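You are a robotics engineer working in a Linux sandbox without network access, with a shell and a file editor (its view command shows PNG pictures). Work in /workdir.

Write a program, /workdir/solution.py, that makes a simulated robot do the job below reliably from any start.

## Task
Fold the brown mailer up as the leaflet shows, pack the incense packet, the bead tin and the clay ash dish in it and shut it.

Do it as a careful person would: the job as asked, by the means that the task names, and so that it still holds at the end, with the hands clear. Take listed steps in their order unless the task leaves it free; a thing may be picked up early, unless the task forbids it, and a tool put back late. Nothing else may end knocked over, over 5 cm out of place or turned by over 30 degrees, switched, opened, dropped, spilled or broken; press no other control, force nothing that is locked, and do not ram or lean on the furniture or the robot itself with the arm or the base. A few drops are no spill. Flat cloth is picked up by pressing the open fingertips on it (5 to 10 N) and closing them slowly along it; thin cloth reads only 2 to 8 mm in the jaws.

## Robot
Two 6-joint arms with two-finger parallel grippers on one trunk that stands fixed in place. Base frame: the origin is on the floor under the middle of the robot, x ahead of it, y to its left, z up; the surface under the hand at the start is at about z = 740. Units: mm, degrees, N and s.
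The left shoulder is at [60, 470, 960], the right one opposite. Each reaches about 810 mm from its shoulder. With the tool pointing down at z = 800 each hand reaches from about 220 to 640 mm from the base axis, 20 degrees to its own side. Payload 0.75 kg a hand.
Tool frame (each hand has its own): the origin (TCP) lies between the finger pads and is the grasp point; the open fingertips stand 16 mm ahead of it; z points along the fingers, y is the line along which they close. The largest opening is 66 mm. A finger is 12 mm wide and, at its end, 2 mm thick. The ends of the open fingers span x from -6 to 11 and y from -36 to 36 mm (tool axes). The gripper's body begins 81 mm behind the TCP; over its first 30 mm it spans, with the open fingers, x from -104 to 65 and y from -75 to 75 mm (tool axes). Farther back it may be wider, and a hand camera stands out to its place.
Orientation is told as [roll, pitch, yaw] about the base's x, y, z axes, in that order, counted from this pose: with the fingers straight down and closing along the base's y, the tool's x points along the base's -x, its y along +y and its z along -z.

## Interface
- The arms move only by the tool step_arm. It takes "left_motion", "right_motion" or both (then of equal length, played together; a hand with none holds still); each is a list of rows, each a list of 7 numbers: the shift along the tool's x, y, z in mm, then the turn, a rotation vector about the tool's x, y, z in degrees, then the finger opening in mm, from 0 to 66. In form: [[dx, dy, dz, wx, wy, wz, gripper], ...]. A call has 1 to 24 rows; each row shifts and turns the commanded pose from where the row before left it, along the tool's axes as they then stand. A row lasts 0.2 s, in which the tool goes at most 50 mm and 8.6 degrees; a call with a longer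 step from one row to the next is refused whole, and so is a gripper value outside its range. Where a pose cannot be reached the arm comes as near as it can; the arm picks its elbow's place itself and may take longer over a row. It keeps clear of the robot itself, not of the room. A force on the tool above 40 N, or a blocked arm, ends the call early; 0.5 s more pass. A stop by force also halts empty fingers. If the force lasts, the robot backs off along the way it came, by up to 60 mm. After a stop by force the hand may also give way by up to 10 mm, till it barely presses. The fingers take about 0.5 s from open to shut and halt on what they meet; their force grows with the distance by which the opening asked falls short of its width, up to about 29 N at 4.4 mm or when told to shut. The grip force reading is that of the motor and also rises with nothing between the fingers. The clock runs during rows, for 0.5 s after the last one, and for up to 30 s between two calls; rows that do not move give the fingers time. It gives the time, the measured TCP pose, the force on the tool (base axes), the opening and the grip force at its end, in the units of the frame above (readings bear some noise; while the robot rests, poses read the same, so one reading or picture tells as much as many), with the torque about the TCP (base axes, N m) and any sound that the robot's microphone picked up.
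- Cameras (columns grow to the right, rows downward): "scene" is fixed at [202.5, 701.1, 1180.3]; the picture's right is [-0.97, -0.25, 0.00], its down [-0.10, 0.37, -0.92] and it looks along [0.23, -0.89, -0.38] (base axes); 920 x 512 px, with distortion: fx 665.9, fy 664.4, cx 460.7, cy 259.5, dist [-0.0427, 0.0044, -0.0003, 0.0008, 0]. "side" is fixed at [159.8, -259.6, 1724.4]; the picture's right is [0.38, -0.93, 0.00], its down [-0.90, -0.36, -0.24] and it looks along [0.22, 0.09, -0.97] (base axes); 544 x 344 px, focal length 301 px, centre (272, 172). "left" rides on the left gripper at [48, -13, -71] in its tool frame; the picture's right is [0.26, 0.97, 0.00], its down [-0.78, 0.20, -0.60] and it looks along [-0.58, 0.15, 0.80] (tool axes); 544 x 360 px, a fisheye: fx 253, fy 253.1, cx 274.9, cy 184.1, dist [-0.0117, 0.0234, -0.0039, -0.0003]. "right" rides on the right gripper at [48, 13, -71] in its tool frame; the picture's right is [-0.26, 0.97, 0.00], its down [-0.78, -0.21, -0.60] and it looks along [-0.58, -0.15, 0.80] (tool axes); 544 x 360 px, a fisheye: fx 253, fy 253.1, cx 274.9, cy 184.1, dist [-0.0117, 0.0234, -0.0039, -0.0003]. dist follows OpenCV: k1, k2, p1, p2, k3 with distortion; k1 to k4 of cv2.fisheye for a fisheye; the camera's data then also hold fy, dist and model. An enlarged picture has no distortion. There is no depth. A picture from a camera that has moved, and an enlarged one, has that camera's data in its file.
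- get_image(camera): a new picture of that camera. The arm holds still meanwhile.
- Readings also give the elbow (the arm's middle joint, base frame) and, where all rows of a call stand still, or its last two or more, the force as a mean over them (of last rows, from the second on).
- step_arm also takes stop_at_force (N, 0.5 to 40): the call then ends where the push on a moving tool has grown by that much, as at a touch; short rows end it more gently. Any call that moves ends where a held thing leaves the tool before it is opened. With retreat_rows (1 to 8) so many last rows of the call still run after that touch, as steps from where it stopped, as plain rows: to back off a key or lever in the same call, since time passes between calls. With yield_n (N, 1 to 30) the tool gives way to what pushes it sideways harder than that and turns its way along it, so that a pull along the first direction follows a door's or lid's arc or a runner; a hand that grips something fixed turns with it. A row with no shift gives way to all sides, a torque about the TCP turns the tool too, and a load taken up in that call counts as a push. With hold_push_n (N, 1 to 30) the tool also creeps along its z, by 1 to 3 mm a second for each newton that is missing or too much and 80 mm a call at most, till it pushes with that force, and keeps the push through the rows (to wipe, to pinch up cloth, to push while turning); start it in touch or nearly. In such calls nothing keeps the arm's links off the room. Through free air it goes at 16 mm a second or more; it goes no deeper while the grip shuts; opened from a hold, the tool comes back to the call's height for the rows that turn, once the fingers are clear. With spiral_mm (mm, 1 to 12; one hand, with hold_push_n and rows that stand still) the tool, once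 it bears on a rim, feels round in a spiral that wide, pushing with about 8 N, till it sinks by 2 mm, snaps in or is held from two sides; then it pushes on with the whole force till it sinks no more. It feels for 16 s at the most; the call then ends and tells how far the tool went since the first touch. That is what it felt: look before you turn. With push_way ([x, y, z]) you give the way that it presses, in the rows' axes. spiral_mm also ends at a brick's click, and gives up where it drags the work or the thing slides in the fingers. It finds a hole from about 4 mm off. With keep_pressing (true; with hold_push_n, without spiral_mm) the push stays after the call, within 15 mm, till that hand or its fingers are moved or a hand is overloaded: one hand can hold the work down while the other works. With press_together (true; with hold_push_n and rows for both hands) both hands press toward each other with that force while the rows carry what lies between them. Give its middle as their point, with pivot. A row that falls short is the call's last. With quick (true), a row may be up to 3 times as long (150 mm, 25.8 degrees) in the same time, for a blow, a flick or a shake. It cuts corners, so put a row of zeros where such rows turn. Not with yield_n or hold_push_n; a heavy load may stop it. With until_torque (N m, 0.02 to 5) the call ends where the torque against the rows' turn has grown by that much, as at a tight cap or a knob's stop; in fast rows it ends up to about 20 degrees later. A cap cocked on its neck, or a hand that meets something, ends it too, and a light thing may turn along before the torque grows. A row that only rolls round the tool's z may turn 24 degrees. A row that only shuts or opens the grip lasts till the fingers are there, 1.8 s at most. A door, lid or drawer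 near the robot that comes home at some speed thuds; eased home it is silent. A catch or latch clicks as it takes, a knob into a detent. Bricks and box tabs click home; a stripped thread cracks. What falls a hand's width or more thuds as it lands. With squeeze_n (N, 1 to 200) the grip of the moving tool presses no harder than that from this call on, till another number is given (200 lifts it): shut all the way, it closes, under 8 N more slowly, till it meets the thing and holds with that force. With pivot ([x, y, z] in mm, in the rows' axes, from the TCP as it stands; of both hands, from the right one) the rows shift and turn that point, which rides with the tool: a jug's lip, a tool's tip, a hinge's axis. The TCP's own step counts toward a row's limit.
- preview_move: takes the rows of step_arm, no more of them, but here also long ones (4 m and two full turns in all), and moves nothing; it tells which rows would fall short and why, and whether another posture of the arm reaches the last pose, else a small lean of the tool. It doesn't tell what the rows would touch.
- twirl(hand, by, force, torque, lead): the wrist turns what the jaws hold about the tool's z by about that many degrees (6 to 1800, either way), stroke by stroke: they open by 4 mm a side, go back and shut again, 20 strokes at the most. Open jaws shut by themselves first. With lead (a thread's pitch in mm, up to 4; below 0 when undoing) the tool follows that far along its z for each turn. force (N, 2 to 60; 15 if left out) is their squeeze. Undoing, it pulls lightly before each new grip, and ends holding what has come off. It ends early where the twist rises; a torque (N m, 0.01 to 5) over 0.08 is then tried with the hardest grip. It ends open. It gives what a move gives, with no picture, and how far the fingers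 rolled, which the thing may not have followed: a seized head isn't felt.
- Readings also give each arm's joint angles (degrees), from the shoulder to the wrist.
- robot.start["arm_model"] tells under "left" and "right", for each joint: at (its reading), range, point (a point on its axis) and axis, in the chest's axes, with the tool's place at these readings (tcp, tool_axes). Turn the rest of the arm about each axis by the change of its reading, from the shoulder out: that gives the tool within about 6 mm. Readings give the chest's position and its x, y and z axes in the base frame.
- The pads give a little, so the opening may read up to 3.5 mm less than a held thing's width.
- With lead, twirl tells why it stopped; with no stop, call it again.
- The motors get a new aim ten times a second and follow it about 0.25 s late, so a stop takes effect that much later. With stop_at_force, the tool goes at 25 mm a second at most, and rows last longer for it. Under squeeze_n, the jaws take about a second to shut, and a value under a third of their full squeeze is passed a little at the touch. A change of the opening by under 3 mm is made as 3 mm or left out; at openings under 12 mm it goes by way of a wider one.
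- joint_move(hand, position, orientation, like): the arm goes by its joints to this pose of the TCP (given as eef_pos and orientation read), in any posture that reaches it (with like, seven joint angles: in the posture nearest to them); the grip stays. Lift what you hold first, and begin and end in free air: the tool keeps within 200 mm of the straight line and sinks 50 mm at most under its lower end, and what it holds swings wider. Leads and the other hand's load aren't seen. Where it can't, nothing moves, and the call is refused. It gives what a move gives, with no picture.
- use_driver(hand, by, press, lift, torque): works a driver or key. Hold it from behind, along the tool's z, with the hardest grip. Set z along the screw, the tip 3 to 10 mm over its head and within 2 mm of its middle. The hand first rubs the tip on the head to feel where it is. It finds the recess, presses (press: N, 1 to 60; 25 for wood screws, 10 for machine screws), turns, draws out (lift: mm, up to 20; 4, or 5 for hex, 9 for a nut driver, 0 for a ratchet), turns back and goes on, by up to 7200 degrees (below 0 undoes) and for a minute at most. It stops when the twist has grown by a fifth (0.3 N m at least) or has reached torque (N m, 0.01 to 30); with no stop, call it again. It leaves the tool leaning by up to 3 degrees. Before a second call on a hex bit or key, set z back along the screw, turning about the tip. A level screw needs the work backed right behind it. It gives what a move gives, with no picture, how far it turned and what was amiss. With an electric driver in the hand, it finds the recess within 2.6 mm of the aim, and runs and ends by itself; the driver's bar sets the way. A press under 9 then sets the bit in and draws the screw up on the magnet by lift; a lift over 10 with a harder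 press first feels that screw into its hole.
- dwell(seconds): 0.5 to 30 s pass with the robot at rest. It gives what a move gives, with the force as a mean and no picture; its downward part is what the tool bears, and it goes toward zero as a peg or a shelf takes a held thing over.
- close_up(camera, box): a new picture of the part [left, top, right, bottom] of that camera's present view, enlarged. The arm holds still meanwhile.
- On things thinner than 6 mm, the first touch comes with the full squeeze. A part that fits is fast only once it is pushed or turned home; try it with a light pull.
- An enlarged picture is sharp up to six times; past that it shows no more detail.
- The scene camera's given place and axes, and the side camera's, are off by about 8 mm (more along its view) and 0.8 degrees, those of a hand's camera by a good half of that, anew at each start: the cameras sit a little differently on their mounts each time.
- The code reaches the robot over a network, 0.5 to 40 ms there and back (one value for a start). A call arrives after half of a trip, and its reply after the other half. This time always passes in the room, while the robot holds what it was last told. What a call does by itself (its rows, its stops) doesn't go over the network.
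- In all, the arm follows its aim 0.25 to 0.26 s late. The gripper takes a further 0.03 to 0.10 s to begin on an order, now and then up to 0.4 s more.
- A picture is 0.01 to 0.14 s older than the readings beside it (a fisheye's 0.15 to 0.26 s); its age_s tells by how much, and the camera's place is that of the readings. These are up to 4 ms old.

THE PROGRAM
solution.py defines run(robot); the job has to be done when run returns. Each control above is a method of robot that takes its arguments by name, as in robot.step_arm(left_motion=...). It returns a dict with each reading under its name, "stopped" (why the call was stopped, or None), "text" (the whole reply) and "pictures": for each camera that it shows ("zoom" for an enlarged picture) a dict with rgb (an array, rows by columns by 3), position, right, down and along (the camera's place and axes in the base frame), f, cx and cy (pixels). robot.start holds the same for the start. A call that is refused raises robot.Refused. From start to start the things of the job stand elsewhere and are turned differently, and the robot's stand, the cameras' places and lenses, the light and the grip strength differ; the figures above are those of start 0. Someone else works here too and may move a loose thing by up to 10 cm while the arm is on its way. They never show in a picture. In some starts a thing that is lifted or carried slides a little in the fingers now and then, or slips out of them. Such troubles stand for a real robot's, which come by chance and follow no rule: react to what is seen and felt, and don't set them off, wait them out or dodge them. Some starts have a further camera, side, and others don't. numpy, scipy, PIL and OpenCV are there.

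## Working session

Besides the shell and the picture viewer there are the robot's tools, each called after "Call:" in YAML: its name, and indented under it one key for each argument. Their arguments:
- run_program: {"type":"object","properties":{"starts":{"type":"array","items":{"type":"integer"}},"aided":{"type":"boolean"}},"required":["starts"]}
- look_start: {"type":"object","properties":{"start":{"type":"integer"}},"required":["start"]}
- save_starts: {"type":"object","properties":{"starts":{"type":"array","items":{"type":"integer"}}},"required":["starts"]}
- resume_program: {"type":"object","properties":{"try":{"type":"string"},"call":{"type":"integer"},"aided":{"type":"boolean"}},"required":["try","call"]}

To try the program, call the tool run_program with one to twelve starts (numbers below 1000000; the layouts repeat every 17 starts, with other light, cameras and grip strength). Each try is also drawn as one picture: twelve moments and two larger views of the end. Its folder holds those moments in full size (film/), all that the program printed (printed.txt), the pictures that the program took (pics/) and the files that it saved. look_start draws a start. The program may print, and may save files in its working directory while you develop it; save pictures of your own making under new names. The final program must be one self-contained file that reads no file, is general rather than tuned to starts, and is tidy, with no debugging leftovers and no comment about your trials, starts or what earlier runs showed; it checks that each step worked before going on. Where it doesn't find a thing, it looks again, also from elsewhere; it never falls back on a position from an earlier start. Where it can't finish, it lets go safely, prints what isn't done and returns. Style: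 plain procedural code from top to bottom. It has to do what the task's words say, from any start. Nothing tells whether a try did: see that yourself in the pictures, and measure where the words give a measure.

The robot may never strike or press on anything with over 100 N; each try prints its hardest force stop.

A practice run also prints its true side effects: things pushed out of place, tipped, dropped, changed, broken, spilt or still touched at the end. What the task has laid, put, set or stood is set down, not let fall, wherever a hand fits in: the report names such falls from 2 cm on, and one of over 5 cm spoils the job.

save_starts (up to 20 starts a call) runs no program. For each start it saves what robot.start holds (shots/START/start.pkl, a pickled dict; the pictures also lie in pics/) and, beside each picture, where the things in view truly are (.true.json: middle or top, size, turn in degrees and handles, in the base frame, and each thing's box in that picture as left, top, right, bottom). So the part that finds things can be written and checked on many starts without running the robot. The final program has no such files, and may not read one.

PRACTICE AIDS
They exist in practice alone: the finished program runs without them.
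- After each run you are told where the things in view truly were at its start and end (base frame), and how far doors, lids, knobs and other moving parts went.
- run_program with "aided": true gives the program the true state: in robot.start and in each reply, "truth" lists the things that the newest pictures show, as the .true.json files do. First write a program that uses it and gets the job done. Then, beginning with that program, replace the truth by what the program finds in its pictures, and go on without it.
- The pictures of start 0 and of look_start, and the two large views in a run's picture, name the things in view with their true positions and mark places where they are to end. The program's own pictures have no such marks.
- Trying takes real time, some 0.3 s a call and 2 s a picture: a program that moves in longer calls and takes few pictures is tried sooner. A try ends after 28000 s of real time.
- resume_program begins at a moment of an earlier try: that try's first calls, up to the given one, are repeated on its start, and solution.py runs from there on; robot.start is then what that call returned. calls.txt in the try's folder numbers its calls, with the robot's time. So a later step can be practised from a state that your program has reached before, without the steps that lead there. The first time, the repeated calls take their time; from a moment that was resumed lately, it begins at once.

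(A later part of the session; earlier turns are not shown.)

```bash
cd /workdir; cat box.py see.py route.py
```

```text
from core import *

# ---------------------------------------------------------------- the mailer

def mirrored(half):
    return half + [(-x, y) for x, y in half[::-1] if x]


def mailer_panels():
    """Each panel's parent, a point on its crease, the way it lies from there, and its outline on the flat blank."""
    panels = {"base": (None, (0, 0), (0, 0), mirrored([(93.2, -54), (93.2, 54)])),
              "front": ("base", (0, -54), (0, -1), mirrored([(0, -106), (8, -109), (11, -117), (90, -117), (90, -54)])),
              "back": ("base", (0, 54), (0, 1), mirrored([(90, 54), (90, 117)])),
              "lid": ("back", (0, 117), (0, 1), mirrored([(82, 117), (82, 222)])),
              "flap": ("lid", (0, 222), (0, 1), mirrored([(77.5, 222), (77.5, 256), (75.5, 265), (71, 272),
                                                          (64, 276.4), (55.5, 277.8)]))}
    ear = [(90, 56.2), (135.3, 56.2), (139.5, 60), (139.5, 99.4), (114.6, 113.1), (90, 115.3)]
    for hand, s in SIDE.items():
        for name, parent, x, outline in (
                ("front ear", "front", 90, [(x, -y) for x, y in ear[::-1]]), ("back ear", "back", 90, ear),
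                ("outer", "base", 93.2, [(93.2, -55.3), (156.2, -55.3), (156.2, 55.3), (93.2, 55.3)]),
                ("top", hand + " outer", 156.2, [(156.2, -51.3), (163.2, -51.3), (163.2, 51.3), (156.2, 51.3)]),
                ("inner", hand + " top", 163.2, [(163.2, -51.3), (223.4, -48.4), (223.4, 48.4), (163.2, 51.3)]),
                ("wing", "lid", 82, [(82, 120), (101.6, 125.4), (109.4, 130.7), (135.9, 163.2), (135.9, 195.3),
                                     (82, 214.3)])):
            panels[hand + " " + name] = (parent, (s * x, 0), (s, 0), [(s * x, y) for x, y in outline[::s]])
    return panels


PANELS = mailer_panels()


def panel_poses(angles):
    """For each panel the turn and shift that take its mid-plane from the flat blank into the mailer's frame."""
    poses = {"base": (np.eye(3), CARD / 2 * Z)}
    for name, (parent, point, out, _) in PANELS.items():
        if parent:
            (R, p), point, fold = poses[parent], np.r_[point, 0.0], turn([out[1], -out[0], 0], angles.get(name, 0))
            poses[name] = (R @ fold, p + R @ (point - fold @ point))
    return poses
from box import *

# ---------------------------------------------------------------- the table from above

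CELL = 3.0
MAP = np.stack(np.meshgrid(np.arange(90, 820, CELL), np.arange(-780, 780, CELL), [TABLE], indexing="ij"), -1)[:, :, 0]


def from_above(camera, image, points):
    """A one-channel picture's values at points of the base frame; zero where they lie out of view."""
    ahead = (points - camera["position"]) @ camera["along"] > 0
    return sample(image.astype(np.float32), project(camera, points)) * ahead


def best_match(image, stencil):
    """The greatest sum of a map under a stencil, and the row and column of its middle there."""
    _, score, _, (column, row) = cv2.minMaxLoc(cv2.filter2D(image, -1, stencil, borderType=cv2.BORDER_CONSTANT))
    return score, row, column


def search_blank(camera):
    """The lie of the flat blank that fits a picture best, and how well it fits."""
    hue, _, good = tones(camera)
    hue, good = from_above(camera, hue, MAP), (from_above(camera, good, MAP) > 0.99).astype(np.float32)
    smooth = cv2.GaussianBlur(hue * good, (0, 0), 2) / (cv2.GaussianBlur(good, (0, 0), 2) + 1e-3)
    slopes = [np.clip(cv2.Sobel(smooth, -1, *way) / 8, -0.012, 0.012) / 0.012 * good for way in ((0, 1), (1, 0))]
    points, normals, crease = blank_marks()
    found = []
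    for yaw in np.arange(-180, 1, 3):
        cells = np.round(points[~crease] @ turn(Z, yaw).T / CELL).astype(int) + 100
        score = 0
        for slope, across in zip(slopes, (normals[~crease] @ turn(Z, yaw).T).T):
            stencil = np.zeros((201, 201), np.float32)
            np.add.at(stencil, (cells[:, 0], cells[:, 1]), across / len(cells))
            score = score + cv2.filter2D(slope, -1, stencil, borderType=cv2.BORDER_CONSTANT)
        found.append((score.max(), *MAP.reshape(-1, 3)[score.argmax(), :2], yaw))
    score, *lie = max(found)
    return np.array(lie), score


# ---------------------------------------------------------------- the things to pack

SIZES = {"incense packet": (70, 44), "bead tin": (50, 50), "clay ash dish": (49, 49)}
THING_HEIGHT = 17.5


def ramp(value, low, high):
    return np.clip((value - low) / (high - low), 0, 1)


def colours(camera):
    """How much each pixel is white, purple, teal, or brown like wood and card, judged against the table's colour."""
    red, green, blue = np.log(cv2.GaussianBlur(camera["rgb"].astype(np.float32), (0, 0), 0.8) + 6).transpose(2, 0, 1)
    table = (red - blue > 0.3) & (red > np.percentile(red, 60))
    light = red - np.median(red[table])
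    bluer, greener = (tone - np.median(tone[table]) for tone in (blue - red, green - red))
    return {"white": ramp(bluer, 0.15, 0.3) * ramp(light, -0.75, -0.5) * ramp(greener, 0.6, 0.45) * ramp(greener, -0.05, 0.05),
            "purple": ramp(bluer - 1.5 * greener, 0.4, 0.6) * ramp(bluer, 0.45, 0.6) * ramp(greener, 0.45, 0.3),
            "teal": ramp(greener, 0.5, 0.75) * ramp(np.abs(blue - green + 0.1), 0.45, 0.3),
            "brown": ramp(bluer, 0.3, 0.15) * ramp(np.abs(greener), 0.3, 0.2)}


def stencil(name, yaw, cell, inner, outer):
    """Weights that average a map over the band that lies so many mm outside a thing's rim."""
    (length, width), steps = SIZES[name], cell * np.arange(-int(58 / cell), int(58 / cell) + 1)
    u, v = steps[:, None] * cos(yaw) + steps * sin(yaw), steps * cos(yaw) - steps[:, None] * sin(yaw)
    rim = np.hypot(u, v) - width / 2 if length == width else np.maximum(np.abs(u) - length / 2, np.abs(v) - width / 2)
    band = ramp(rim, inner - cell / 2, inner + cell / 2) * ramp(rim, outer + cell / 2, outer - cell / 2)
    return (band / band.sum()).astype(np.float32)


def match_thing(camera, tints, name, points, yaws):
    """The best place for a thing among a grid of points at its foot, its yaw, and a score from 0 to 1."""
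    cell = points[1, 0, 0] - points[0, 0, 0]
    top = {tint: from_above(camera, image, points + THING_HEIGHT * Z) for tint, image in tints.items()}
    if name == "bead tin":
        terms = [(top["white"], -40, 0, 1), (top["white"], 0, 12, -1.3), (top["purple"], -20, 2, -3),
                 (top["teal"], -20, 8, -2)]
    elif name == "clay ash dish":
        foot = np.minimum(top["teal"], from_above(camera, tints["teal"], points + 6 * Z))
        terms = [(foot, -40, 0, 1), (foot, 0, 12, -1.3)]
    else:
        body = cv2.morphologyEx(np.maximum(tints["purple"], tints["white"]), cv2.MORPH_CLOSE, np.ones((5, 5), np.uint8))
        foot = np.minimum(from_above(camera, body, points + THING_HEIGHT * Z), from_above(camera, body, points))
        terms = [(foot, -40, 0, 0.6), (top["purple"], -5, 0, 0.45), (foot, 0, 10, -0.9)]
    found = []
    for yaw in yaws if name == "incense packet" else [0]:
        score = sum(weight * cv2.filter2D(image, -1, stencil(name, yaw, cell, inner, outer), borderType=cv2.BORDER_CONSTANT)
                    for image, inner, outer, weight in terms)
        found.append((score.max(), score.argmax(), yaw))
    score, index, yaw = max(found)
    return points.reshape(-1, 3)[index], yaw, score


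def patch(centre, reach, cell):
    steps = np.arange(-reach, reach + cell / 2, cell)
    return centre + steps[:, None, None] * X + steps[None, :, None] * Y


def spot_thing(camera, name, points):
    """A thing as a picture shows it among a coarse grid of points."""
    tints = colours(camera)
    place, yaw, _ = match_thing(camera, tints, name, points, np.arange(0, 180, 15))
    place, yaw, score = match_thing(camera, tints, name, patch(place, 66, 1.0), yaw + np.arange(-12, 13, 1.5))
    return SimpleNamespace(name=name, place=place, yaw=yaw, score=score, width=SIZES[name][1])
from see import *

# ---------------------------------------------------------------- ways through free air

def hand_parts(hand, grip):
    """Points all over each part of a hand, in the tool's axes from its fingertips."""
    def block(near, far):
        slices = np.linspace(near, far, int((far[0] - near[0]) / 16) + 2)
        return np.array([(x, y, -depth) for depth, x0, x1, y0, y1 in slices
                         for x in np.linspace(x0, x1, int((x1 - x0) / 20) + 2)
                         for y in np.linspace(y0, y1, int((y1 - y0) / 20) + 2)])

    jaw, side = (62, -28, 28, 0, 31), 13 * SIDE[hand]
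    finger = np.r_[block((0, -6, 6, 0, 2), jaw), block(jaw, (91, *jaw[1:]))] + grip / 2 * Y
    return [finger, finger * [1, -1, 1]] + [block((near, *span), (far, *span)) for near, far, span in (
        (91, 116, (-22, 18, -75, 75)), (116, 250, (-38, 38, -38, 38)), (86, 115, (20, 63, side - 25, side + 25)),
        (106, 151, (-117, -20, -25, 25)))]


def hand_points(hand, joints, grip):
    """The hand's points in the base frame, for each of some sets of joint angles."""
    points = np.concatenate(hand_parts(hand, grip)) + TIP
    return np.array([points @ R.T + p for p, R, _ in (forward(hand, q) for q in joints)])


def inside(points, outline):
    """Which points lie within a polygon."""
    a, b = np.array(outline, float), np.roll(outline, -1, 0)
    x, y = points[:, :1], points[:, 1:2]
    crossed = ((a[:, 1] > y) != (b[:, 1] > y)) & (x < a[:, 0] + (y - a[:, 1]) * (b - a)[:, 0] / ((b - a)[:, 1] + 1e-9))
    return crossed.sum(1) % 2 == 1


def mailer_points(job):
    """Points all over the panels of the mailer as it stands, in the base frame."""
    grid = patch(np.zeros(3), 280, 8.0).reshape(-1, 3)
    points = [grid[inside(grid, PANELS[name][3])] @ R.T + p for name, (R, p) in panel_poses(job.angles).items()]
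    return np.concatenate(points) @ job.frame.T + job.origin


def route(job, hand, tip, R, grip):
    """A joint path to a pose that keeps clear of the mailer, the table and the other hand, by a detour if need be."""
    start, goal, other = job.arm[hand].aim, tip_joints(hand, tip, R), job.arm[OTHER[hand]]
    if goal is None:
        raise Failed("the %s hand does not reach" % hand)
    things = cKDTree(np.r_[mailer_points(job), hand_points(OTHER[hand], [other.aim], other.grip)[0]])

    def room(joints):
        points = hand_points(hand, joints, max(grip, job.arm[hand].grip)).reshape(-1, 3)
        return min(things.query(points, distance_upper_bound=60)[0].min(), points[:, 2].min() - TABLE,
                   points[:, 0].min() - 140)

    wanted, tried = min(24, 0.8 * room([start]), 0.8 * room([goal])), []
    ends = [aim_pose(job, hand), (tip, R)]
    for out, up in ((0, 0), (0, 40), (50, 0), (40, 70), (100, 0), (0, 110), (90, 110), (40, 170)):
        by = [tip_joints(hand, p - out * SIDE[hand] * Y + up * Z, axes_there) for p, axes_there in ends]
        for stops in ([by[0]], [by[1]], by) if out or up else [[]]:
            if all(q is not None for q in stops):
                joints = [start, *stops, goal]
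                path = [row for a, b in zip(joints, joints[1:]) for row in joint_path(hand, a, b, grip)]
                tried.append((room([row[0] for row in path]), path))
                if tried[-1][0] >= wanted:
                    return path
    return max(tried, key=lambda entry: entry[0])[1]


def travel(job, hand, tip, R, grip=None, rest=0):
    """Swing a hand through free air to a pose."""
    path = route(job, hand, tip, R, job.arm[hand].grip if grip is None else grip)
    play(job, {hand: path + path[-1:] * rest})
    learn_lead(job, hand)


def leaning(hand, tilt, toward, spin):
    """Tool axes tilted inward (toward 0) or forward (toward 90), and spun inward about the upright."""
    s = SIDE[hand]
    return axes([sin(tilt) * sin(toward), s * sin(tilt) * cos(toward), -cos(tilt)], turn(Z, s * spin) @ Y)


def looking_at(hand, target, R, distance):
    """A fingertip place in reach from which the hand's camera looks at the target, or beside it."""
    s = SIDE[hand]
    tip = target + R @ (TIP - np.array([48, 13 * s, -71]) - distance * np.array([-0.58, -0.15 * s, 0.8]))
    tip[2] = max(tip[2], TABLE + 75)
    tip[0] = max(tip[0], 290)
    for _ in range(30):
        if not discomfort(tip_joints(hand, tip, R)):
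            return tip
        tip = tip + 15 * unit([330, -300 * s, TABLE + 130] - tip)
    return None


def park(job, *hands):
    paths = {hand: route(job, hand, np.array([300, -300.0 * SIDE[hand], 980]), leaning(hand, 0, 0, 0), 66)
             for hand in hands}
    play(job, paths)
    for hand in hands:
        learn_lead(job, hand)


def view_from(job, hand, eye, target):
    """Bring a hand's camera to a place and picture a target there, above the fingers."""
    s, sight = SIDE[hand], unit(target - eye)
    own = axes([-0.4, -0.1 * s, 0.91], [-0.26 * s, 0.97, 0])
    R = axes(sight, np.cross(Z, sight)) @ own.T
    travel(job, hand, eye + R @ (TIP - [48, 13 * s, -71]), R, 66, rest=2)
    return hand_view(job, hand)


# ---------------------------------------------------------------- calibration on the flat blank

CALIBRATION_VIEWS = [(10, 60, 20, 330), (35, 0, 40, 260), (40, -40, 90, 230), (10, 0, 100, 230), (25, 60, 60, 220),
                     (15, 180, 10, 230), (30, -20, -30, 220), (15, -70, -70, 230)]


def view_blank(job, hand, number):
    """Take one of the calibration views of the flat blank; None where it lies out of reach."""
    tilt, toward, spin, distance = CALIBRATION_VIEWS[number]
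    R = leaning(hand, tilt, toward, spin)
    tip = looking_at(hand, job.origin + job.frame @ [0, 50, 0] - 30 * SIDE[hand] * Y, R, distance)
    if tip is None:
        return None
    travel(job, hand, tip, R, 66, rest=2)
    return hand_view(job, hand)


def survey(job, hand):
    """Look at the flat blank from several sides with one hand; gives how many of the views showed it."""
    count = 0
    for number in range(len(CALIBRATION_VIEWS)):
        view = view_blank(job, hand, number)
        if view is None:
            continue
        lie = job.lies[-1] if count else search_blank(view.camera)[0]
        if note_blank(job, view, lie, 1.0 if count < 3 else 0.5):
            count += 1
            if len(job.views) == 1:
                job.lies[-1] = lie
            if count in (1, 3):
                calibrate(job)
    park(job, hand)
    return count


def fixed_lie(job):
    """The lie of the flat blank as the scene camera has it."""
    return search_blank(job.robot.get_image(camera="scene")["pictures"]["scene"])[0]
```

```bash
cd /workdir; cat work.py
```

```text
from route import *

# ---------------------------------------------------------------- working in the mailer's frame

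def placed_station(job, p, R, grip, push=NO_PUSH):
    return job.origin + job.frame @ np.asarray(p, float), job.frame @ R, grip, job.frame @ np.asarray(push, float)


def box_path(job, hand, stations, step=25.0):
    return line_path(job, hand, [placed_station(job, *station) for station in stations], step)


def move(job, hand, stations, step=25.0, rest=0, **options):
    """Take the fingertips through stations of (tip, axes, opening[, push]) in the mailer's frame."""
    path = box_path(job, hand, stations, step)
    play(job, {hand: path + path[-1:] * rest}, **options)


def approach(job, hand, p, R, grip, away):
    """Swing a hand to a place some way off a pose, then bring it there straight and exactly."""
    travel(job, hand, *placed_station(job, np.add(p, away), R, grip)[:3])
    arrive(job, hand, box_path(job, hand, [(p, R, grip)]))


def box_pose(job, hand):
    """The aim of a hand's fingertips, in the mailer's frame."""
    p, R = aim_pose(job, hand)
    return job.frame.T @ (p - job.origin), job.frame.T @ R


def leave(job, hand, *shifts):
    """Take a hand straight away by some shifts in the mailer's frame."""
    p, R = box_pose(job, hand)
    move(job, hand, [(q, R, job.arm[hand].grip) for q in p + np.cumsum(shifts, 0)])


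def tool(along, closing, camera=-Y):
    """Tool axes, of the two that point and close alike, with the hand's camera more to the given side."""
    R = axes(along, closing)
    return R if R[:, 0] @ camera > 0 else axes(along, -np.asarray(closing))


def inward(hand, tilt, swing=0.0):
    """The way the fingers point when the hand leans out to its own side, swung about the upright toward the lid."""
    return -np.array([SIDE[hand] * sin(tilt) * cos(swing), sin(tilt) * sin(swing), cos(tilt)])


def hold_down(job, hand, x, y, R, force=20, grip=0):
    """Press the fingertips on flat card, so that the mailer stays where it is."""
    p = np.array([SIDE[hand] * x, y, CARD + np.abs(R[2]) @ [5, 2, 0]])
    approach(job, hand, p + 5 * Z, R, grip, 60 * Z - 30 * R[:, 2])
    move(job, hand, [(p, R, grip), (p, R, grip, -force * Z)], step=6)


def let_go(job, hand):
    (p, R), grip = box_pose(job, hand), job.arm[hand].grip
    move(job, hand, [(p, R, grip), (p + 8 * Z, R, grip)], step=6)
    leave(job, hand, 40 * Z - 50 * R[:, 2])


def drag(job, lie):
    """Slide the flat blank to a new lie with a hand pressed on each outer wall."""
    start, paths = job.lies[-1], {}
    count = int(max(np.linalg.norm((lie - start)[:2]) / 10, abs(lie[2] - start[2]) / 4)) + 2
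    for hand, s in SIDE.items():
        tips = [origin + frame @ [125 * s, 0, CARD + 1] for origin, frame in map(lie_frame, np.linspace(start, lie, count))]
        R = min((leaning(hand, tilt, 35, 0) for tilt in (8, 16, 24, 32, 0)),
                key=lambda R: sum(discomfort(tip_joints(hand, tip + up * Z, R)) for tip in tips for up in (0, 70)))
        hold_down(job, hand, 125, 0, job.frame.T @ R, force=7)
        paths[hand] = [(tip_joints(hand, b, R), 0, 3.5 * unit(b - a + 1e-6) - 7 * Z) for a, b in zip(tips, tips[1:])]
    play(job, paths)
    job.lies.append(lie)
    job.origin, job.frame = lie_frame(lie)
    for hand in SIDE:
        let_go(job, hand)


def pry(job, hand, pivot, out, length, angle):
    """Tip up a flap that lies flat: one fingertip presses at its crease while the other grips its far edge."""
    grip, pivot, press = min(66.0, length + 5), np.array([*pivot, CARD]), -26 * Z
    flat = -np.degrees((CARD - 0.5) / grip)

    def pose(angle, width):
        across = out * cos(angle) + Z * sin(angle)
        return pivot + across * width / 2, tool(out * sin(angle) - Z * cos(angle), across, -Y - 0.1 * SIDE[hand] * X)

    p, R = pose(flat, grip)
    approach(job, hand, p + 6 * Z, R, grip, 50 * Z)
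    job.probe('hover')
    move(job, hand, [(p, R, grip), (p, R, grip, press)], step=5)
    job.probe('press')
    move(job, hand, [(*pose(flat, length), length - 15, press)], rest=5, squeeze_n=10)
    width = job.reply[hand + "_opening"]
    job.probe('shut')
    caught = abs(width - length) < 9 and job.reply[hand + "_grip_force"] > 4
    if not caught:
        angle = flat
    move(job, hand, [(*pose(a, width), length - 15, press) for a in np.linspace(flat, angle, 7)[1:]], step=10)
    job.probe('up')
    width = job.reply[hand + "_opening"]
    caught = caught and width > length - 10
    grip = min(66.0, width + 5)
    p, R = pose(angle, grip)
    move(job, hand, [(*pose(angle, width), grip, press), (p, R, grip, press / 3), (p + 3 * Z, R, grip)], step=10,
         rest=1, squeeze_n=200)
    leave(job, hand, 15 * Z - 20 * R[:, 2])
    return caught


def between(keys, value):
    """The row of a table that belongs to a value of its first column, read between the rows."""
    keys = np.array(keys, float)
    return [np.interp(value, keys[:, 0], column) for column in keys.T[1:]]


def finger_at(point, R, facing, grip=66):
    """The pose in which the tip of one open finger is at a point, with its inner face turned a given way."""
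    return point + grip / 2 * R[:, 1] * np.sign(R[:, 1] @ facing), R, grip


def swing(job, hand, pose, first, last, step=12):
    move(job, hand, [pose(a) for a in np.linspace(first, last, int(abs(last - first) / 6) + 2)], step=step)


def behind_back_wall(angle):
    """The left hand's pose with one open finger behind the back wall, as that stands at an angle."""
    tilt, swung, roll = between([(18, 65, 0, 12), (50, 71, 5, 45), (70, 71, 16, 66), (90, 69, 27, 84),
                                 (110, 64, 40, 104), (144, 55, 55, 123)], angle)
    facing = turn(X, roll) @ Z
    touch = np.array([-74, 54, CARD / 2]) + turn(X, angle) @ [0, 50, -CARD / 2]
    return finger_at(touch, tool(inward("left", tilt, swung), facing, -Y - Z), facing)


def behind_front_wall(angle, lift=0.0, x=-40):
    """The left hand's pose with one open finger carrying the front wall, the base tipped up by lift."""
    lean = angle + lift
    way = np.array([0, -cos(lean), sin(lean)])
    crease = np.array([x, 54 - 108 * cos(lift), CARD / 2 + 108 * sin(lift)]) + CARD / 2 * np.cross(X, way)
    if lean < 90:
        touch = crease + 63 * way - np.interp(lean, [15, 50, 90], [12, 25, 15 + lift / 4]) * Z
    else:
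        touch = crease + (48 - lift / 4) * way
    return finger_at(touch, tool(inward("left", lift / 4), Y, X), Y)


def on_back_ear(angle, grip=0):
    """The left hand's pose with the flat back ear between its fingers, as the back wall stands at an angle."""
    up = turn(X, angle) @ Y
    return np.array([-106, 54, CARD / 2]) + 32 * up, tool(X * sin(45) - up * cos(45), np.cross(X, up), -X), grip


def crease(job, hand, pose, push, seconds=8):
    """Keep a flap pressed over for a while, so that its crease takes the bend."""
    move(job, hand, [(*pose, push)], step=10)
    job.robot.dwell(seconds=seconds)


def hold_outer_wall(job, hand, lift=0):
    """Press an outer wall on the table with two fingertips, first rocking it down if it is tipped up."""
    R, s = tool(inward(hand, 40), Y, SIDE[hand] * X), SIDE[hand]

    def pose(angle):
        return np.array([142 * s, 87 - 95 * cos(angle), CARD + 3 + 95 * sin(angle)]), R, 66

    travel(job, hand, *placed_station(job, *pose(max(lift + 15, 35)))[:3])
    swing(job, hand, pose, max(lift + 15, 35), 3)
    move(job, hand, [pose(0), (*pose(0), -24 * Z)], step=6)


def loosen_walls(job):
    """Pry up the front wall, and by it tip up the base, so that the back wall comes off the table too."""
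    def pose(lift):
        return behind_front_wall(np.interp(lift, [0, 12, 70], [18, 32, 40]), lift)

    hold_outer_wall(job, "left")
    pry(job, "right", (165, 0), X, 58.4, 38)
    hold_down(job, "right", 72, 100, axes(inward("right", 35, 15), turn(Z, 200) @ X))
    let_go(job, "left")
    pry(job, "left", (-165, 0), -X, 58.4, 38)
    pry(job, "left", (-40, -58.5), -Y, 58.5, 50)
    p, R, grip = pose(0)
    approach(job, "left", p - 8 * Y, R, grip, 50 * Z)
    swing(job, "left", pose, 0, 77)
    job.robot.dwell(seconds=4)
    swing(job, "left", pose, 77, 36)
    leave(job, "left", [-30, -10, 60])
    let_go(job, "right")
    hold_outer_wall(job, "right", lift=40)


def raise_front_wall(job, angle):
    p, R, grip = behind_front_wall(angle)
    approach(job, "left", p - 8 * Y, R, grip, 50 * Z)
    swing(job, "left", behind_front_wall, angle, 138)
    crease(job, "left", behind_front_wall(145), 25 * np.array([0, sin(20), -cos(20)]))
    job.probe("front")
    swing(job, "left", behind_front_wall, 134, 70)
    leave(job, "left", [-20, 0, 70])


def lift_back_wall(job):
    p, R, grip = on_back_ear(50, 50)
    approach(job, "left", p, R, grip, -60 * R[:, 2])
    move(job, "left", [(p, R, 0)], rest=4)
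    swing(job, "left", on_back_ear, 50, 104)
    job.robot.dwell(seconds=4)
    swing(job, "left", on_back_ear, 104, 60)
    p, R, grip = on_back_ear(60, 30)
    move(job, "left", [(p, R, grip), (p, R, grip), (p - 50 * R[:, 2], R, grip)])


def raise_back_wall(job, angle):
    p, R, grip = behind_back_wall(angle - 18)
    approach(job, "left", p - 75 * X, R, grip, 20 * Z)
    move(job, "left", [(p, R, grip)], step=12)
    swing(job, "left", behind_back_wall, angle - 18, 138)
    crease(job, "left", behind_back_wall(145), 20 * np.array([0, -sin(15), -cos(15)]))
    job.probe("back")
    swing(job, "left", behind_back_wall, 134, 66)
    leave(job, "left", [-90, 10, 20])


def behind_ear(hand, wall, wall_angle, angle):
    """A pose with one fingertip low on an ear's outer face; a push higher up would bend the wall instead."""
    name, s, end = "%s %s ear" % (hand, wall), SIDE[hand], 1 if wall == "back" else -1
    R, p = panel_poses({wall: wall_angle, name: max(angle, -10)})[name]
    short = max(-10 - angle, 0) * 0.7
    tilt, swung, grip = between({"back": [(10, 50, 22, 40), (60, 50, 10, 22), (90, 50, -2, 20), (125, 50, -12, 0)],
                                 "front": [(10, 48, -14, 40), (60, 48, -8, 22), (90, 48, -5, 20), (125, 48, 0, 0)]}[wall],
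                                angle)
    along = inward(hand, tilt, swung)
    hand_axes = tool(along, np.cross(along, Z), -Z)
    off = CARD / 2 + abs(R[:, 2] @ hand_axes[:, 0]) * 5.5
    return finger_at(p + R @ [130 * s, 68 * end, -off] + short * end * Y, hand_axes, -end * Y, grip + short)


def fold_ear(job, hand, wall, wall_angle, reach=148):
    """Sweep an ear inward, well past its place."""
    s = SIDE[hand]

    def pose(angle):
        return behind_ear(hand, wall, wall_angle, angle)

    p, R, grip = pose(-46)
    approach(job, hand, p, R, grip, 50 * s * X + 20 * Z)
    swing(job, hand, pose, -46, 40)
    job.probe(wall)
    swing(job, hand, pose, 40, reach)
    crease(job, hand, pose(reach), -1.0 * s * X)
    job.probe(wall)
    swing(job, hand, pose, reach, 125)
    leave(job, hand, 25 * s * X + 3 * Z, 55 * s * X + 25 * Z)


def hold_floor(job, hand):
    """Press the mailer's floor down with one open finger, the hand astride the side wall on its own side."""
    R = tool(inward(hand, -3), X, Y)
    p, _, grip = finger_at(np.array([SIDE[hand] * 58, -18, CARD]), R, SIDE[hand] * X)
    approach(job, hand, p + 5 * Z, R, grip, 80 * Z)
    move(job, hand, [(p, R, grip), (p, R, grip, -18 * Z)], step=6)


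def on_inner_wall(hand, outer, top, inner, reach):
    """A point on the outer face of an inner wall, some way from its crease."""
    R, p = panel_poses({hand + " outer": outer, hand + " top": top, hand + " inner": inner})[hand + " inner"]
    return p + R @ [SIDE[hand] * (163.2 + reach), -14, -CARD / 2]


def raise_side(job, hand):
    """Slip a finger under the tipped-up inner wall, and by it raise the outer wall and bend its top over."""
    s, R = SIDE[hand], tool(inward(hand, 55), X, -Y)
    start = np.array([240 * s, -14, 4.5])
    approach(job, hand, *finger_at(start, R, Z), 50 * Z)
    folds = [(outer, 3) for outer in range(5, 95, 8)] + [(91, top) for top in range(12, 60, 10)]
    stations = [finger_at(on_inner_wall(hand, outer, top, 14, 40), R, Z) for outer, top in folds]
    move(job, hand, [finger_at(start - 30 * s * X, R, Z)] + stations[:6], step=14)
    job.probe("half")
    move(job, hand, stations[6:], step=14)
    job.probe("raised")
    job.robot.dwell(seconds=3)
    move(job, hand, stations[:5:-1])
    leave(job, hand, 50 * s * X + 30 * Z)


def astride(hand, x, z, out, tilt=0, push=0):
    """A pose with one fingertip in the box at x and z and the other outside the side wall, clear of the lid."""
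    s, R = SIDE[hand], turn(X, 10) @ tool(inward(hand, tilt), X, Y)
    return (*finger_at(np.array([s * x, -8, z]), R, s * X, (out - x) / cos(tilt)), -push * Z)


ROLL = [(100, 96, 150, 12), (78, 91, 128, 12), (66, 80, 112, 12), (61, 68, 104, 12), (60, 59, 96, 12, 1),
        (59, 50, 94, 10, 2), (57, 39, 93.5, 8, 2), (56, 26, 94, 4, 2), (56, 12, 94, 0, 2), (56, 4, 94, 0, 4)]


def roll_side(job, hand):
    """Sweep the inner wall over the ears with one finger, down to the floor, while the other comes down outside."""
    approach(job, hand, *astride(hand, 195, 92, 245, 12)[:3], 40 * Z)
    move(job, hand, [astride(hand, *station) for station in ROLL[:2]], step=14)
    move(job, hand, [astride(hand, *station) for station in ROLL[2:]], step=6)
    job.probe("down")


def clamp_side(job, hand):
    """Pinch a rolled side shut at its foot, which grips the ears in it, and press the mailer on the table."""
    move(job, hand, [astride(hand, 84, 4, 94.5, 0, 4)], step=2, squeeze_n=200)
    p, R = astride(hand, 85, 4, 95)[:2]
    move(job, hand, [(p, R, 0, -4 * Z)], rest=3)
    move(job, hand, [(p, R, 0, -20 * Z)], squeeze_n=9)
    job.probe("clamped")


def seat_side(job, hand):
    """From the clamp, take the side higher up and wipe it down till its tabs click into their slots."""
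    p, R = astride(hand, 85, 4, 95)[:2]
    before = job.clicks
    for squeeze in (9, 14, 22):
        move(job, hand, [(p, R, 0), (p, R, 14), (p, R, 14), (p + 13 * Z, R, 14)], step=6)
        job.probe("up")
        move(job, hand, [(p + 13 * Z, R, 0)], rest=5, squeeze_n=squeeze)
        job.probe("pinch")
        move(job, hand, [(p + 11 * Z, R, 0, -10 * Z), (p, R, 0, -20 * Z)], step=3, rest=1)
        job.probe("wiped")
        if job.clicks > before:
            return
    raise Failed("the tabs of the %s side did not click home" % hand)


def release_side(job, hand):
    p, R = astride(hand, 85, 4, 95)[:2]
    move(job, hand, [(p, R, 0), (p, R, 30), (p, R, 30), (p - 90 * R[:, 2], R, 30)], squeeze_n=200)


def on_ear(wall, angle, grip=0):
    """The left hand's pose with a folded ear between its fingers, as the ear's wall stands at an angle."""
    name, end = "left %s ear" % wall, 1 if wall == "back" else -1
    R, p = panel_poses({wall: angle, name: 90})[name]
    return p + R @ [-130, 69 * end, 0], turn(X, (22 if wall == "back" else 8) + end * (angle - 90)) @ tool(-Z, X, Y), grip


def square_wall(job, wall):
    """Take a wall by its left ear and turn it upright, against the grip on its right ear."""
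    approach(job, "left", *on_ear(wall, 79, 36), -75 * on_ear(wall, 79)[1][:, 2])
    move(job, "left", [on_ear(wall, 79)], rest=5, squeeze_n=12)
    job.probe("pinched")
    move(job, "left", [(*on_ear(wall, angle), -push * Z) for angle, push in ((80, 4), (86, 5), (92, 6), (94, 10))], step=5)
    job.probe(wall)
    p, R, grip = on_ear(wall, 91, 24)
    move(job, "left", [(p, R, 0), (p, R, grip), (p, R, grip), (p - 75 * R[:, 2], R, grip)], squeeze_n=200)


# ---------------------------------------------------------------- the lid

def lid_pose(name, **angles):
    """The turn and shift of a panel of the lid, with the mailer folded up."""
    return panel_poses({"back": 89, **{key.replace("_", " "): angle for key, angle in angles.items()}})[name]


def from_side(hand, tilt, swung=0):
    """Tool axes for a hand that reaches in from its own side, closing level."""
    along = inward(hand, tilt, swung)
    return tool(along, np.cross(along, Z), -Z)


def over_flap(hand):
    """A pose with the standing tuck flap between the fingers, taken from above."""
    R, p = lid_pose("flap")
    return p + R @ [8 * SIDE[hand], 250, 0], tool(inward(hand, 25), Y, SIDE[hand] * X), 0


def on_flap(hand, angle, grip=0):
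    """A pose with a corner of the tuck flap between the fingers."""
    s, (R, p) = SIDE[hand], lid_pose("flap", flap=angle)
    return p + R @ [58 * s, 254, 0], R @ tool([-s * cos(8), -sin(8), 0], Z, Y), grip


def round_wing(hand, angle):
    """A pose with the front finger's tip on the outer face of a wing, and the other finger behind the lid."""
    s, (R, p) = SIDE[hand], lid_pose(hand + " wing", **{hand + "_wing": angle})
    swung, grip, push = between([(0, 30, 0, 0), (30, 26, 0, 0.8), (60, 12, 44, 1.4), (90, 0, 52, 2), (105, 0, 49, 2),
                                 (120, 0, 39, 2), (140, 0, 29, 1.6), (160, 0, 17, 1)], angle)
    return (*finger_at(p + R @ [122 * s, 174, -CARD / 2], from_side(hand, 70, swung), Y, grip),
            push * (R[:, 2] if angle < 100 else -s * X))


def round_corner(lid, flap, reach, push=0):
    """The left hand's pose with one fingertip on the tuck flap and the other, as far as it reaches, on the lid."""
    (R1, p1), (R2, p2) = lid_pose("lid", lid=lid), lid_pose("flap", lid=lid, flap=flap)
    R = turn(X, np.interp(lid, [10, 60], [0, 20])) @ tool(inward("left", 16), Y, X)
    touch, across = p2 + R2 @ [18, 222 + reach, -CARD / 2], R[:, 1] * np.sign(R[1, 1])
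    grip = min(66, ((touch - p1) @ R1[:, 2] + CARD / 2 + 2) / -(across @ R1[:, 2]))
    return *finger_at(touch, R, Y, grip), push * R2[:, 2]


CLOSING = [(0, 55, 38), (6, 76, 38), (14, 98, 38), (24, 114, 36), (38, 120, 33), (52, 120, 31), (62, 117, 29), (71, 112, 27)]


def on_side_top(hand):
    return np.array([88.5 * SIDE[hand], -6, 71.5]), from_side(hand, 67), 62


def hold_side_top(job, hand):
    """Press the mailer on the table with both fingers laid on the top of a side wall, clear of the lid's way."""
    p, R, grip = on_side_top(hand)
    approach(job, hand, p + 6 * Z, R, grip, 20 * Z - 40 * R[:, 2])
    move(job, hand, [(p, R, grip), (p, R, grip, -15 * Z)], step=6)


def insist(job, hand, times=2):
    """Lead the commands by what the hand falls short of its aim, against something that yields."""
    arm = job.arm[hand]
    for _ in range(times):
        if np.linalg.norm(aim_pose(job, hand)[0] - tip_pose(job, hand)[0]) > 2.5:
            arm.drift = arm.drift + 0.8 * np.clip(arm.aim - true_joints(job, hand), -1.5, 1.5)
            play(job, {hand: [held_row(job, hand)]})


def pinch(job, hand, pose, depth):
    """Slide the open fingers over card and shut them on it."""
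    p, R, _ = pose
    approach(job, hand, p, R, 44, -depth * R[:, 2])
    move(job, hand, [(p, R, 0)], rest=4)
    if not 1 < job.reply[hand + "_opening"] < 5:
        raise Failed("the %s hand did not catch the card" % hand)


def unpinch(job, hand, depth, grip=44):
    p, R = box_pose(job, hand)
    move(job, hand, [(p, R, grip)] * 3 + [(p - depth * R[:, 2], R, grip)])


def hold_lid(job, hand):
    """Take the tuck flap from above and press the mailer on the table through its lid."""
    pinch(job, hand, over_flap(hand), 60)
    move(job, hand, [(*over_flap(hand), -16 * Z)])


def fold_wing(job, hand):
    """Sweep a wing round and squeeze it toward the lid, well past its place."""
    def pose(angle):
        return round_wing(hand, angle)

    approach(job, hand, *pose(-22)[:3], 50 * SIDE[hand] * X + 20 * Y + 20 * Z)
    for a, b in ((-22, 30), (30, 60), (60, 90), (90, 120), (120, 156)):
        swing(job, hand, pose, a, b)
        job.probe(b)
    job.robot.dwell(seconds=8)
    job.probe("squeezed")
    swing(job, hand, pose, 156, 90)
    leave(job, hand, 60 * SIDE[hand] * X + 20 * Z)
    job.probe("left")


def fold_flap(job, hand):
    """Take the tuck flap by a corner and bend it over."""
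    def pose(angle):
        return (*on_flap(hand, angle), angle / 75 * Y)

    pinch(job, hand, on_flap(hand, 0), 70)
    swing(job, hand, pose, 0, 100)
    job.robot.dwell(seconds=4)
    job.probe("flap")
    swing(job, hand, pose, 100, 56)
    unpinch(job, hand, 70, 30)


def tuck_flap(job):
    """Bring the lid down by its front corner, with the tuck flap bent in behind the front wall."""
    approach(job, "left", *round_corner(0, 35, 38)[:3], 30 * Z)
    for station in CLOSING:
        move(job, "left", [round_corner(*station)], step=7)
        insist(job, "left")
        job.probe(station)


def on_lid(lid, along, push=0):
    """The left hand's pose with its rear fingertip on the lid and the other in front of the mailer."""
    R1, p1 = lid_pose("lid", lid=lid)
    R = turn(X, np.interp(lid, [65, 90], [20, 8])) @ tool(inward("left", 16), Y, X)
    return *finger_at(p1 + R1 @ [18, along, -CARD / 2 - 2], R, -Y), push * R1[:, 2]
```

```bash
cd /workdir; cat pack.py steps.py
```

```text
from work import *

# ---------------------------------------------------------------- finding and carrying the things

TABLE_VIEWS = [((255, 230, 340), (410, 310)), ((400, 130, 340), (440, 330)), ((400, 300, 300), (570, 300)),
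               ((330, 300, 330), (330, 470)), ((420, 190, 330), (600, 120)), ((400, 220, 340), (330, 60))]
GRIP_HEIGHT = 11.5


def find_things(job, names, hands=tuple(SIDE)):
    """Look over the table from one place after another till the named things have been seen."""
    best = {}
    for eye, target in TABLE_VIEWS:
        for hand in hands:
            mirror = np.array([1, -SIDE[hand], 1])
            camera = view_from(job, hand, mirror * eye + TABLE * Z, mirror * [*target, TABLE]).camera
            job.table_views.append(camera)
            for thing in (spot_thing(camera, name, MAP) for name in names):
                if thing.score > (best[thing.name].score if thing.name in best else 0.62):
                    best[thing.name] = thing
        if len(best) == len(names):
            job.things.update(best)
            return
    raise Failed("could not find the " + " and the ".join(set(names) - set(best)))


def in_mailer_frame(job, points):
    return (points - job.origin) @ job.frame


def hand_for(job, thing):
    return "left" if thing.place[1] > 20 else "right"


def gripping(place, R, grip):
    """The pose in which the pads lie on either side of a low thing that stands at a place."""
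    return place + GRIP_HEIGHT * Z + 7 * R[:, 2], R, grip


def packing_axes(lean, tilt=0.0):
    """Tool axes in the mailer's frame: closing from side to side, leaning away from the standing lid."""
    return turn(Y, tilt) @ turn(X, lean) @ tool(-Z, X, Y)


def grip_axes(job, hand, thing, lean):
    """Of the ways to grip a thing across its width, one that suits the arm and keeps the hand off what is around."""
    mailer = cKDTree(mailer_points(job))

    def strain(R):
        joints = [tip_joints(hand, gripping(thing.place + up * Z, R, 0)[0], R) for up in (0, 85)]
        if any(q is None for q in joints):
            return 1e6
        points = hand_points(hand, joints, 66).reshape(-1, 3)
        low = points[points[:, 2] < TABLE + 145]
        return (sum(map(discomfort, joints)) ** 2 / 6 + abs(joints[0][5] + 60) / 12
                + (-SIDE[hand] * (low[:, 1] - thing.place[1])).max() / 2 + max(low[:, 0].max() - 630, 0)
                + 3 * max(175 - points[:, 0].min(), 0)
                + 10 * max(28 - mailer.query(low[low[:, 2] > TABLE + 25])[0].min(), 0))

    yaws = thing.yaw + np.array([90, 270]) if thing.name == "incense packet" else np.arange(0, 360, 15)
    return min((turn(Z, yaw) @ packing_axes(lean) for yaw in yaws), key=strain)


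def pick(job, name, lean):
    """Pick a thing up from the table, after a last look at it from just above; gives the hand that holds it."""
    for _ in range(8):
        thing = job.things[name]
        hand = hand_for(job, thing)
        R = grip_axes(job, hand, thing, lean)
        p = gripping(thing.place, R, 66)[0]
        if np.linalg.norm(aim_pose(job, hand)[0] - p) > 70:
            travel(job, hand, p + 95 * Z, R, 66)
        travel(job, hand, p + 42 * Z, R, 66, rest=2)
        seen = spot_thing(hand_view(job, hand).camera, name, patch(thing.place, 170, CELL))
        job.probe(("seen", seen))
        if seen.score < 0.5:
            travel(job, hand, p + 95 * Z, R)
            find_things(job, [name], (hand, OTHER[hand]))
            continue
        job.things[name], twist = seen, (seen.yaw - thing.yaw + 90) % 180 - 90
        if np.linalg.norm(seen.place - thing.place) > 12 or abs(twist) > 10:
            continue
        R = turn(Z, twist) @ R
        p, grip = gripping(seen.place, R, 66)[0], seen.width + 14
        arrive(job, hand, line_path(job, hand, [(p + 26 * Z, R, grip), (p + 2 * Z, R, grip)], 12))
        if tip_pose(job, hand)[0][2] < p[2] + 7:
            play(job, {hand: line_path(job, hand, [(p, R, grip)] + [(p, R, 0)] * 6)}, squeeze_n=18)
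            job.probe("shut")
            if abs(job.reply[hand + "_opening"] + 1.5 - seen.width) < 4:
                job.carrying = True
                play(job, {hand: line_path(job, hand, [(p + 20 * Z, R, 0), (p + 40 * Z, R, 0)], 14)})
                return hand
        play(job, {hand: line_path(job, hand, [(p, R, 66)] * 3 + [(p + 42 * Z, R, 66)])}, squeeze_n=200)
    raise Failed("could not get hold of the " + name)


def set_down(job, hand, p, R, grip):
    """Lower the carried thing the last bit, till it stands, and open the fingers."""
    play(job, {hand: line_path(job, hand, [(p, R, 0), (p, R, 0, -4 * Z)], 5)})
    job.probe("set")
    job.carrying = False
    play(job, {hand: line_path(job, hand, [(p, R, grip, -2 * Z), (p, R, grip), (p, R, grip)])}, squeeze_n=200)


def handle(job, name, lean, deliver):
    """Pick a thing up and deliver it; where it slips out on the way, find it and begin again."""
    for _ in range(5):
        try:
            return deliver(pick(job, name, lean))
        except Slipped:
            job.carrying = False
            for hand in SIDE:
                p, R = aim_pose(job, hand)
                play(job, {hand: line_path(job, hand, [(p + max(TABLE + 100 - p[2], 0) * Z, R, job.arm[hand].grip)])},
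                     squeeze_n=200)
            hand = hand_for(job, job.things[name])
            find_things(job, [name], (hand, OTHER[hand]))
    raise Failed("the %s keeps slipping out" % name)


# ---------------------------------------------------------------- room to work

def work_area(lie):
    """Points of the table that the blank covers at a lie, or over which the hands work low down."""
    grid = patch(np.zeros(3), 350, 10.0).reshape(-1, 3)
    x, y = np.abs(grid[:, 0]), grid[:, 1]
    origin, frame = lie_frame(lie)
    return origin + grid[(x <= 240) & (np.abs(y) <= 110) | (np.abs(y + 10) <= 30) | (x <= 140) & (y > 0) & (y < 290)] @ frame.T


def swept_area(job, lie):
    """Points of the table over which the flat blank slides on its way to a lie."""
    points = in_mailer_frame(job, mailer_points(job))
    return np.concatenate([origin + points @ frame.T for origin, frame in map(lie_frame, np.linspace(job.lies[-1], lie, 24))])


def radius(name):
    return np.hypot(*SIZES[name]) / 2 if name == "incense packet" else 25


def free_place(job, thing, lie, needed):
    """The nearest place beside the lid's lie where the table is bare and out of the way."""
    origin, frame = lie_frame(lie)
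    side, reach = SIDE[hand_for(job, thing)], radius(thing.name) + 12
    places = [origin + frame @ [side * x, y, 0] for x in range(180, 301, 10) for y in range(70, 211, 10)]
    others = [other for other in job.things.values() if other is not thing]
    bare = [(camera, colours(camera)["brown"]) for camera in job.table_views]
    for place in sorted(places, key=lambda place: np.linalg.norm(place - thing.place)):
        around = patch(place, reach, 6.0).reshape(-1, 3)
        around = around[(np.linalg.norm(around - place, axis=1) < reach)
                        & (np.linalg.norm(around - thing.place, axis=1) > radius(thing.name) + 15)]
        if needed.query(place)[0] > reach + 3 \
                and all(np.linalg.norm(place - other.place) > reach + radius(other.name) + 12 for other in others) \
                and np.max([from_above(camera, brown, around) for camera, brown in bare], 0).min(initial=1) > 0.3:
            return place
    raise Failed("there is no room to put the %s aside" % thing.name)


def put_aside(job, name, place):
    def deliver(hand):
        p, R = aim_pose(job, hand)
        travel(job, hand, gripping(place + 40 * Z, R, 0)[0], R, 0)
        p = gripping(place, R, 0)[0]
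        arrive(job, hand, line_path(job, hand, [(p + 4 * Z, R, 0)], 14))
        set_down(job, hand, p, R, SIZES[name][1] + 14)
        play(job, {hand: line_path(job, hand, [(p + 95 * Z, R, job.arm[hand].grip)])})
        job.things[name].place = place

    handle(job, name, 0, deliver)


def make_room(job, lie, needed):
    """Put aside the things that lie on some needed points of the table."""
    for name in SIZES:
        thing = job.things[name]
        if cKDTree(needed).query(thing.place)[0] < radius(name) + 6:
            put_aside(job, name, free_place(job, thing, lie, cKDTree(np.r_[needed, work_area(lie)])))


# ---------------------------------------------------------------- packing

def put_in(job, hand, name, x, y, lean):
    """Set the carried thing on the mailer's floor; at an end, where the hand does not fit, shove it the last part."""
    R, grip, s = packing_axes(lean), SIZES[name][1] + 7, np.sign(x)
    p, back = gripping(np.array([np.clip(x, -12, 12), y, CARD]), R, 0)[0], R[:, 2] / R[2, 2]
    here, R_here = aim_pose(job, hand)
    play(job, {hand: line_path(job, hand, [(here + 50 * Z, R_here, 0)])})
    travel(job, hand, *placed_station(job, p + 85 * back + 12 * Z, R, 0)[:3])
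    job.probe("over")
    arrive(job, hand, box_path(job, hand, [(p + 70 * back, R, 0), (p + 5 * back, R, 0)], 16))
    set_down(job, hand, *placed_station(job, p, R, grip)[:3])
    if abs(x) > 12:
        near, way = p - s * grip / 2 * X + 2 * Z, (x - p[0] + 3.5 * s) * X
        stations = [finger_at(near + share * way, packing_axes(lean, -s * tilt), s * X, min(grip, most))
                    for share, tilt, most in ((0.15, 6, 66), (0.5, 14, 66), (0.8, 21, 52), (1, 25, 46), (0.88, 25, 46))]
        move(job, hand, stations[:-1], step=8)
        insist(job, hand)
        job.probe("shoved")
        move(job, hand, stations[-1:])
    p, R = box_pose(job, hand)
    leave(job, hand, -95 * R[:, 2])


PACKING = [("incense packet", -50, -1, 13), ("bead tin", 50, 22, 27), ("clay ash dish", 8, -15, 5)]
from pack import *


def look(job, tag, *hands):
    raise NotImplementedError


def get_bearings(job):
    """Find the flat blank, and on it calibrate both arms."""
    job.lies = [search_blank(job.robot.start["pictures"]["scene"])[0]]
    job.origin, job.frame = lie_frame(job.lies[0])
    park(job, *SIDE)
    for hand in SIDE:
        job.probe(('survey', survey(job, hand)))
    calibrate(job)


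def refind(job):
    for hand in SIDE:
        for number in (0, 4):
            view = view_blank(job, hand, number)
            if view and note_blank(job, view, job.lies[-1], 1.0):
                calibrate(job)
        park(job, hand)


def lay_out(job):
    find_things(job, list(SIZES))
    job.probe(('things', job.things))
    x, y, _ = job.lies[-1]
    lie = np.array([np.clip(x, 355, 370), np.clip(y, 30, 50), -90])
    make_room(job, lie, swept_area(job, lie))
    drag(job, lie)
    refind(job)
    make_room(job, job.lies[-1], work_area(job.lies[-1]))


def close_lid(job):
    for station in ((71, 184, 1), (78, 188, 2), (84, 192, 3), (90, 195, 4), (90, 195, 10)):
        move(job, "left", [on_lid(*station)], step=7, rest=1)
    job.robot.dwell(seconds=10)


def both(part, angle):
    return {hand + " " + part: angle for hand in SIDE}


def raise_walls(job):
    loosen_walls(job)
    job.angles.update(front=33, back=30, **both("inner", 14))
    look(job, 'loose', "left")
    raise_front_wall(job, 20)
    job.angles.update(front=88)
    lift_back_wall(job)
    job.angles.update(back=58)
    look(job, 'lifted', "left")
    raise_back_wall(job, 58)
    job.angles.update(back=87)
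    look(job, 'walls', "left")


def fold_ears(job):
    for wall in ("front", "back"):
        fold_ear(job, "left", wall, 86)
        job.angles["left %s ear" % wall] = 86
    look(job, 'lears', "left")
    hold_outer_wall(job, "left")
    let_go(job, "right")
    look(job, 'swap', "right")
    for wall in ("front", "back"):
        fold_ear(job, "right", wall, 86)
        job.angles["right %s ear" % wall] = 86
    look(job, 'ears', "right")


def roll_sides(job):
    hold_floor(job, "right")
    let_go(job, "left")
    look(job, 'floor', "left")
    for wall in ("front", "back"):
        square_wall(job, wall)
    leave(job, "left", -120 * X)
    look(job, 'squared', "left")
    for hand in SIDE:
        raise_side(job, hand)
        job.angles.update({hand + " outer": 45, hand + " top": 25})
        look(job, hand + 'raised', hand)
        roll_side(job, hand)
        clamp_side(job, hand)
        seat_side(job, hand)
        job.angles.update({hand + " outer": 90, hand + " top": 82, hand + " inner": 98})
        if hand == "left":
            let_go(job, "right")
            leave(job, "right", 40 * Z)
            look(job, 'lseated', "right")
    for hand in SIDE:
        release_side(job, hand)
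    look(job, 'box', *SIDE)


def pack_things(job):
    for name, x, y, lean in PACKING:
        park(job, *SIDE)
        handle(job, name, lean, lambda hand: put_in(job, hand, name, x, y, lean))
        look(job, name.split()[-1], *SIDE)


def fold_wings(job):
    for hand in SIDE:
        park(job, *SIDE)
        hold_lid(job, OTHER[hand])
        look(job, hand + 'held', hand)
        fold_wing(job, hand)
        job.angles[hand + " wing"] = 92
        unpinch(job, OTHER[hand], 60)
        look(job, hand + 'wing', *SIDE)


def shut(job):
    park(job, *SIDE)
    hold_side_top(job, "right")
    look(job, 'top', "left")
    fold_flap(job, "left")
    job.angles.update(flap=53)
    look(job, 'flap', "left")
    tuck_flap(job)
    close_lid(job)
    job.angles.update(flap=88, lid=91)
    let_go(job, "right")
    let_go(job, "left")
    look(job, 'shut', *SIDE)
    park(job, *SIDE)
```

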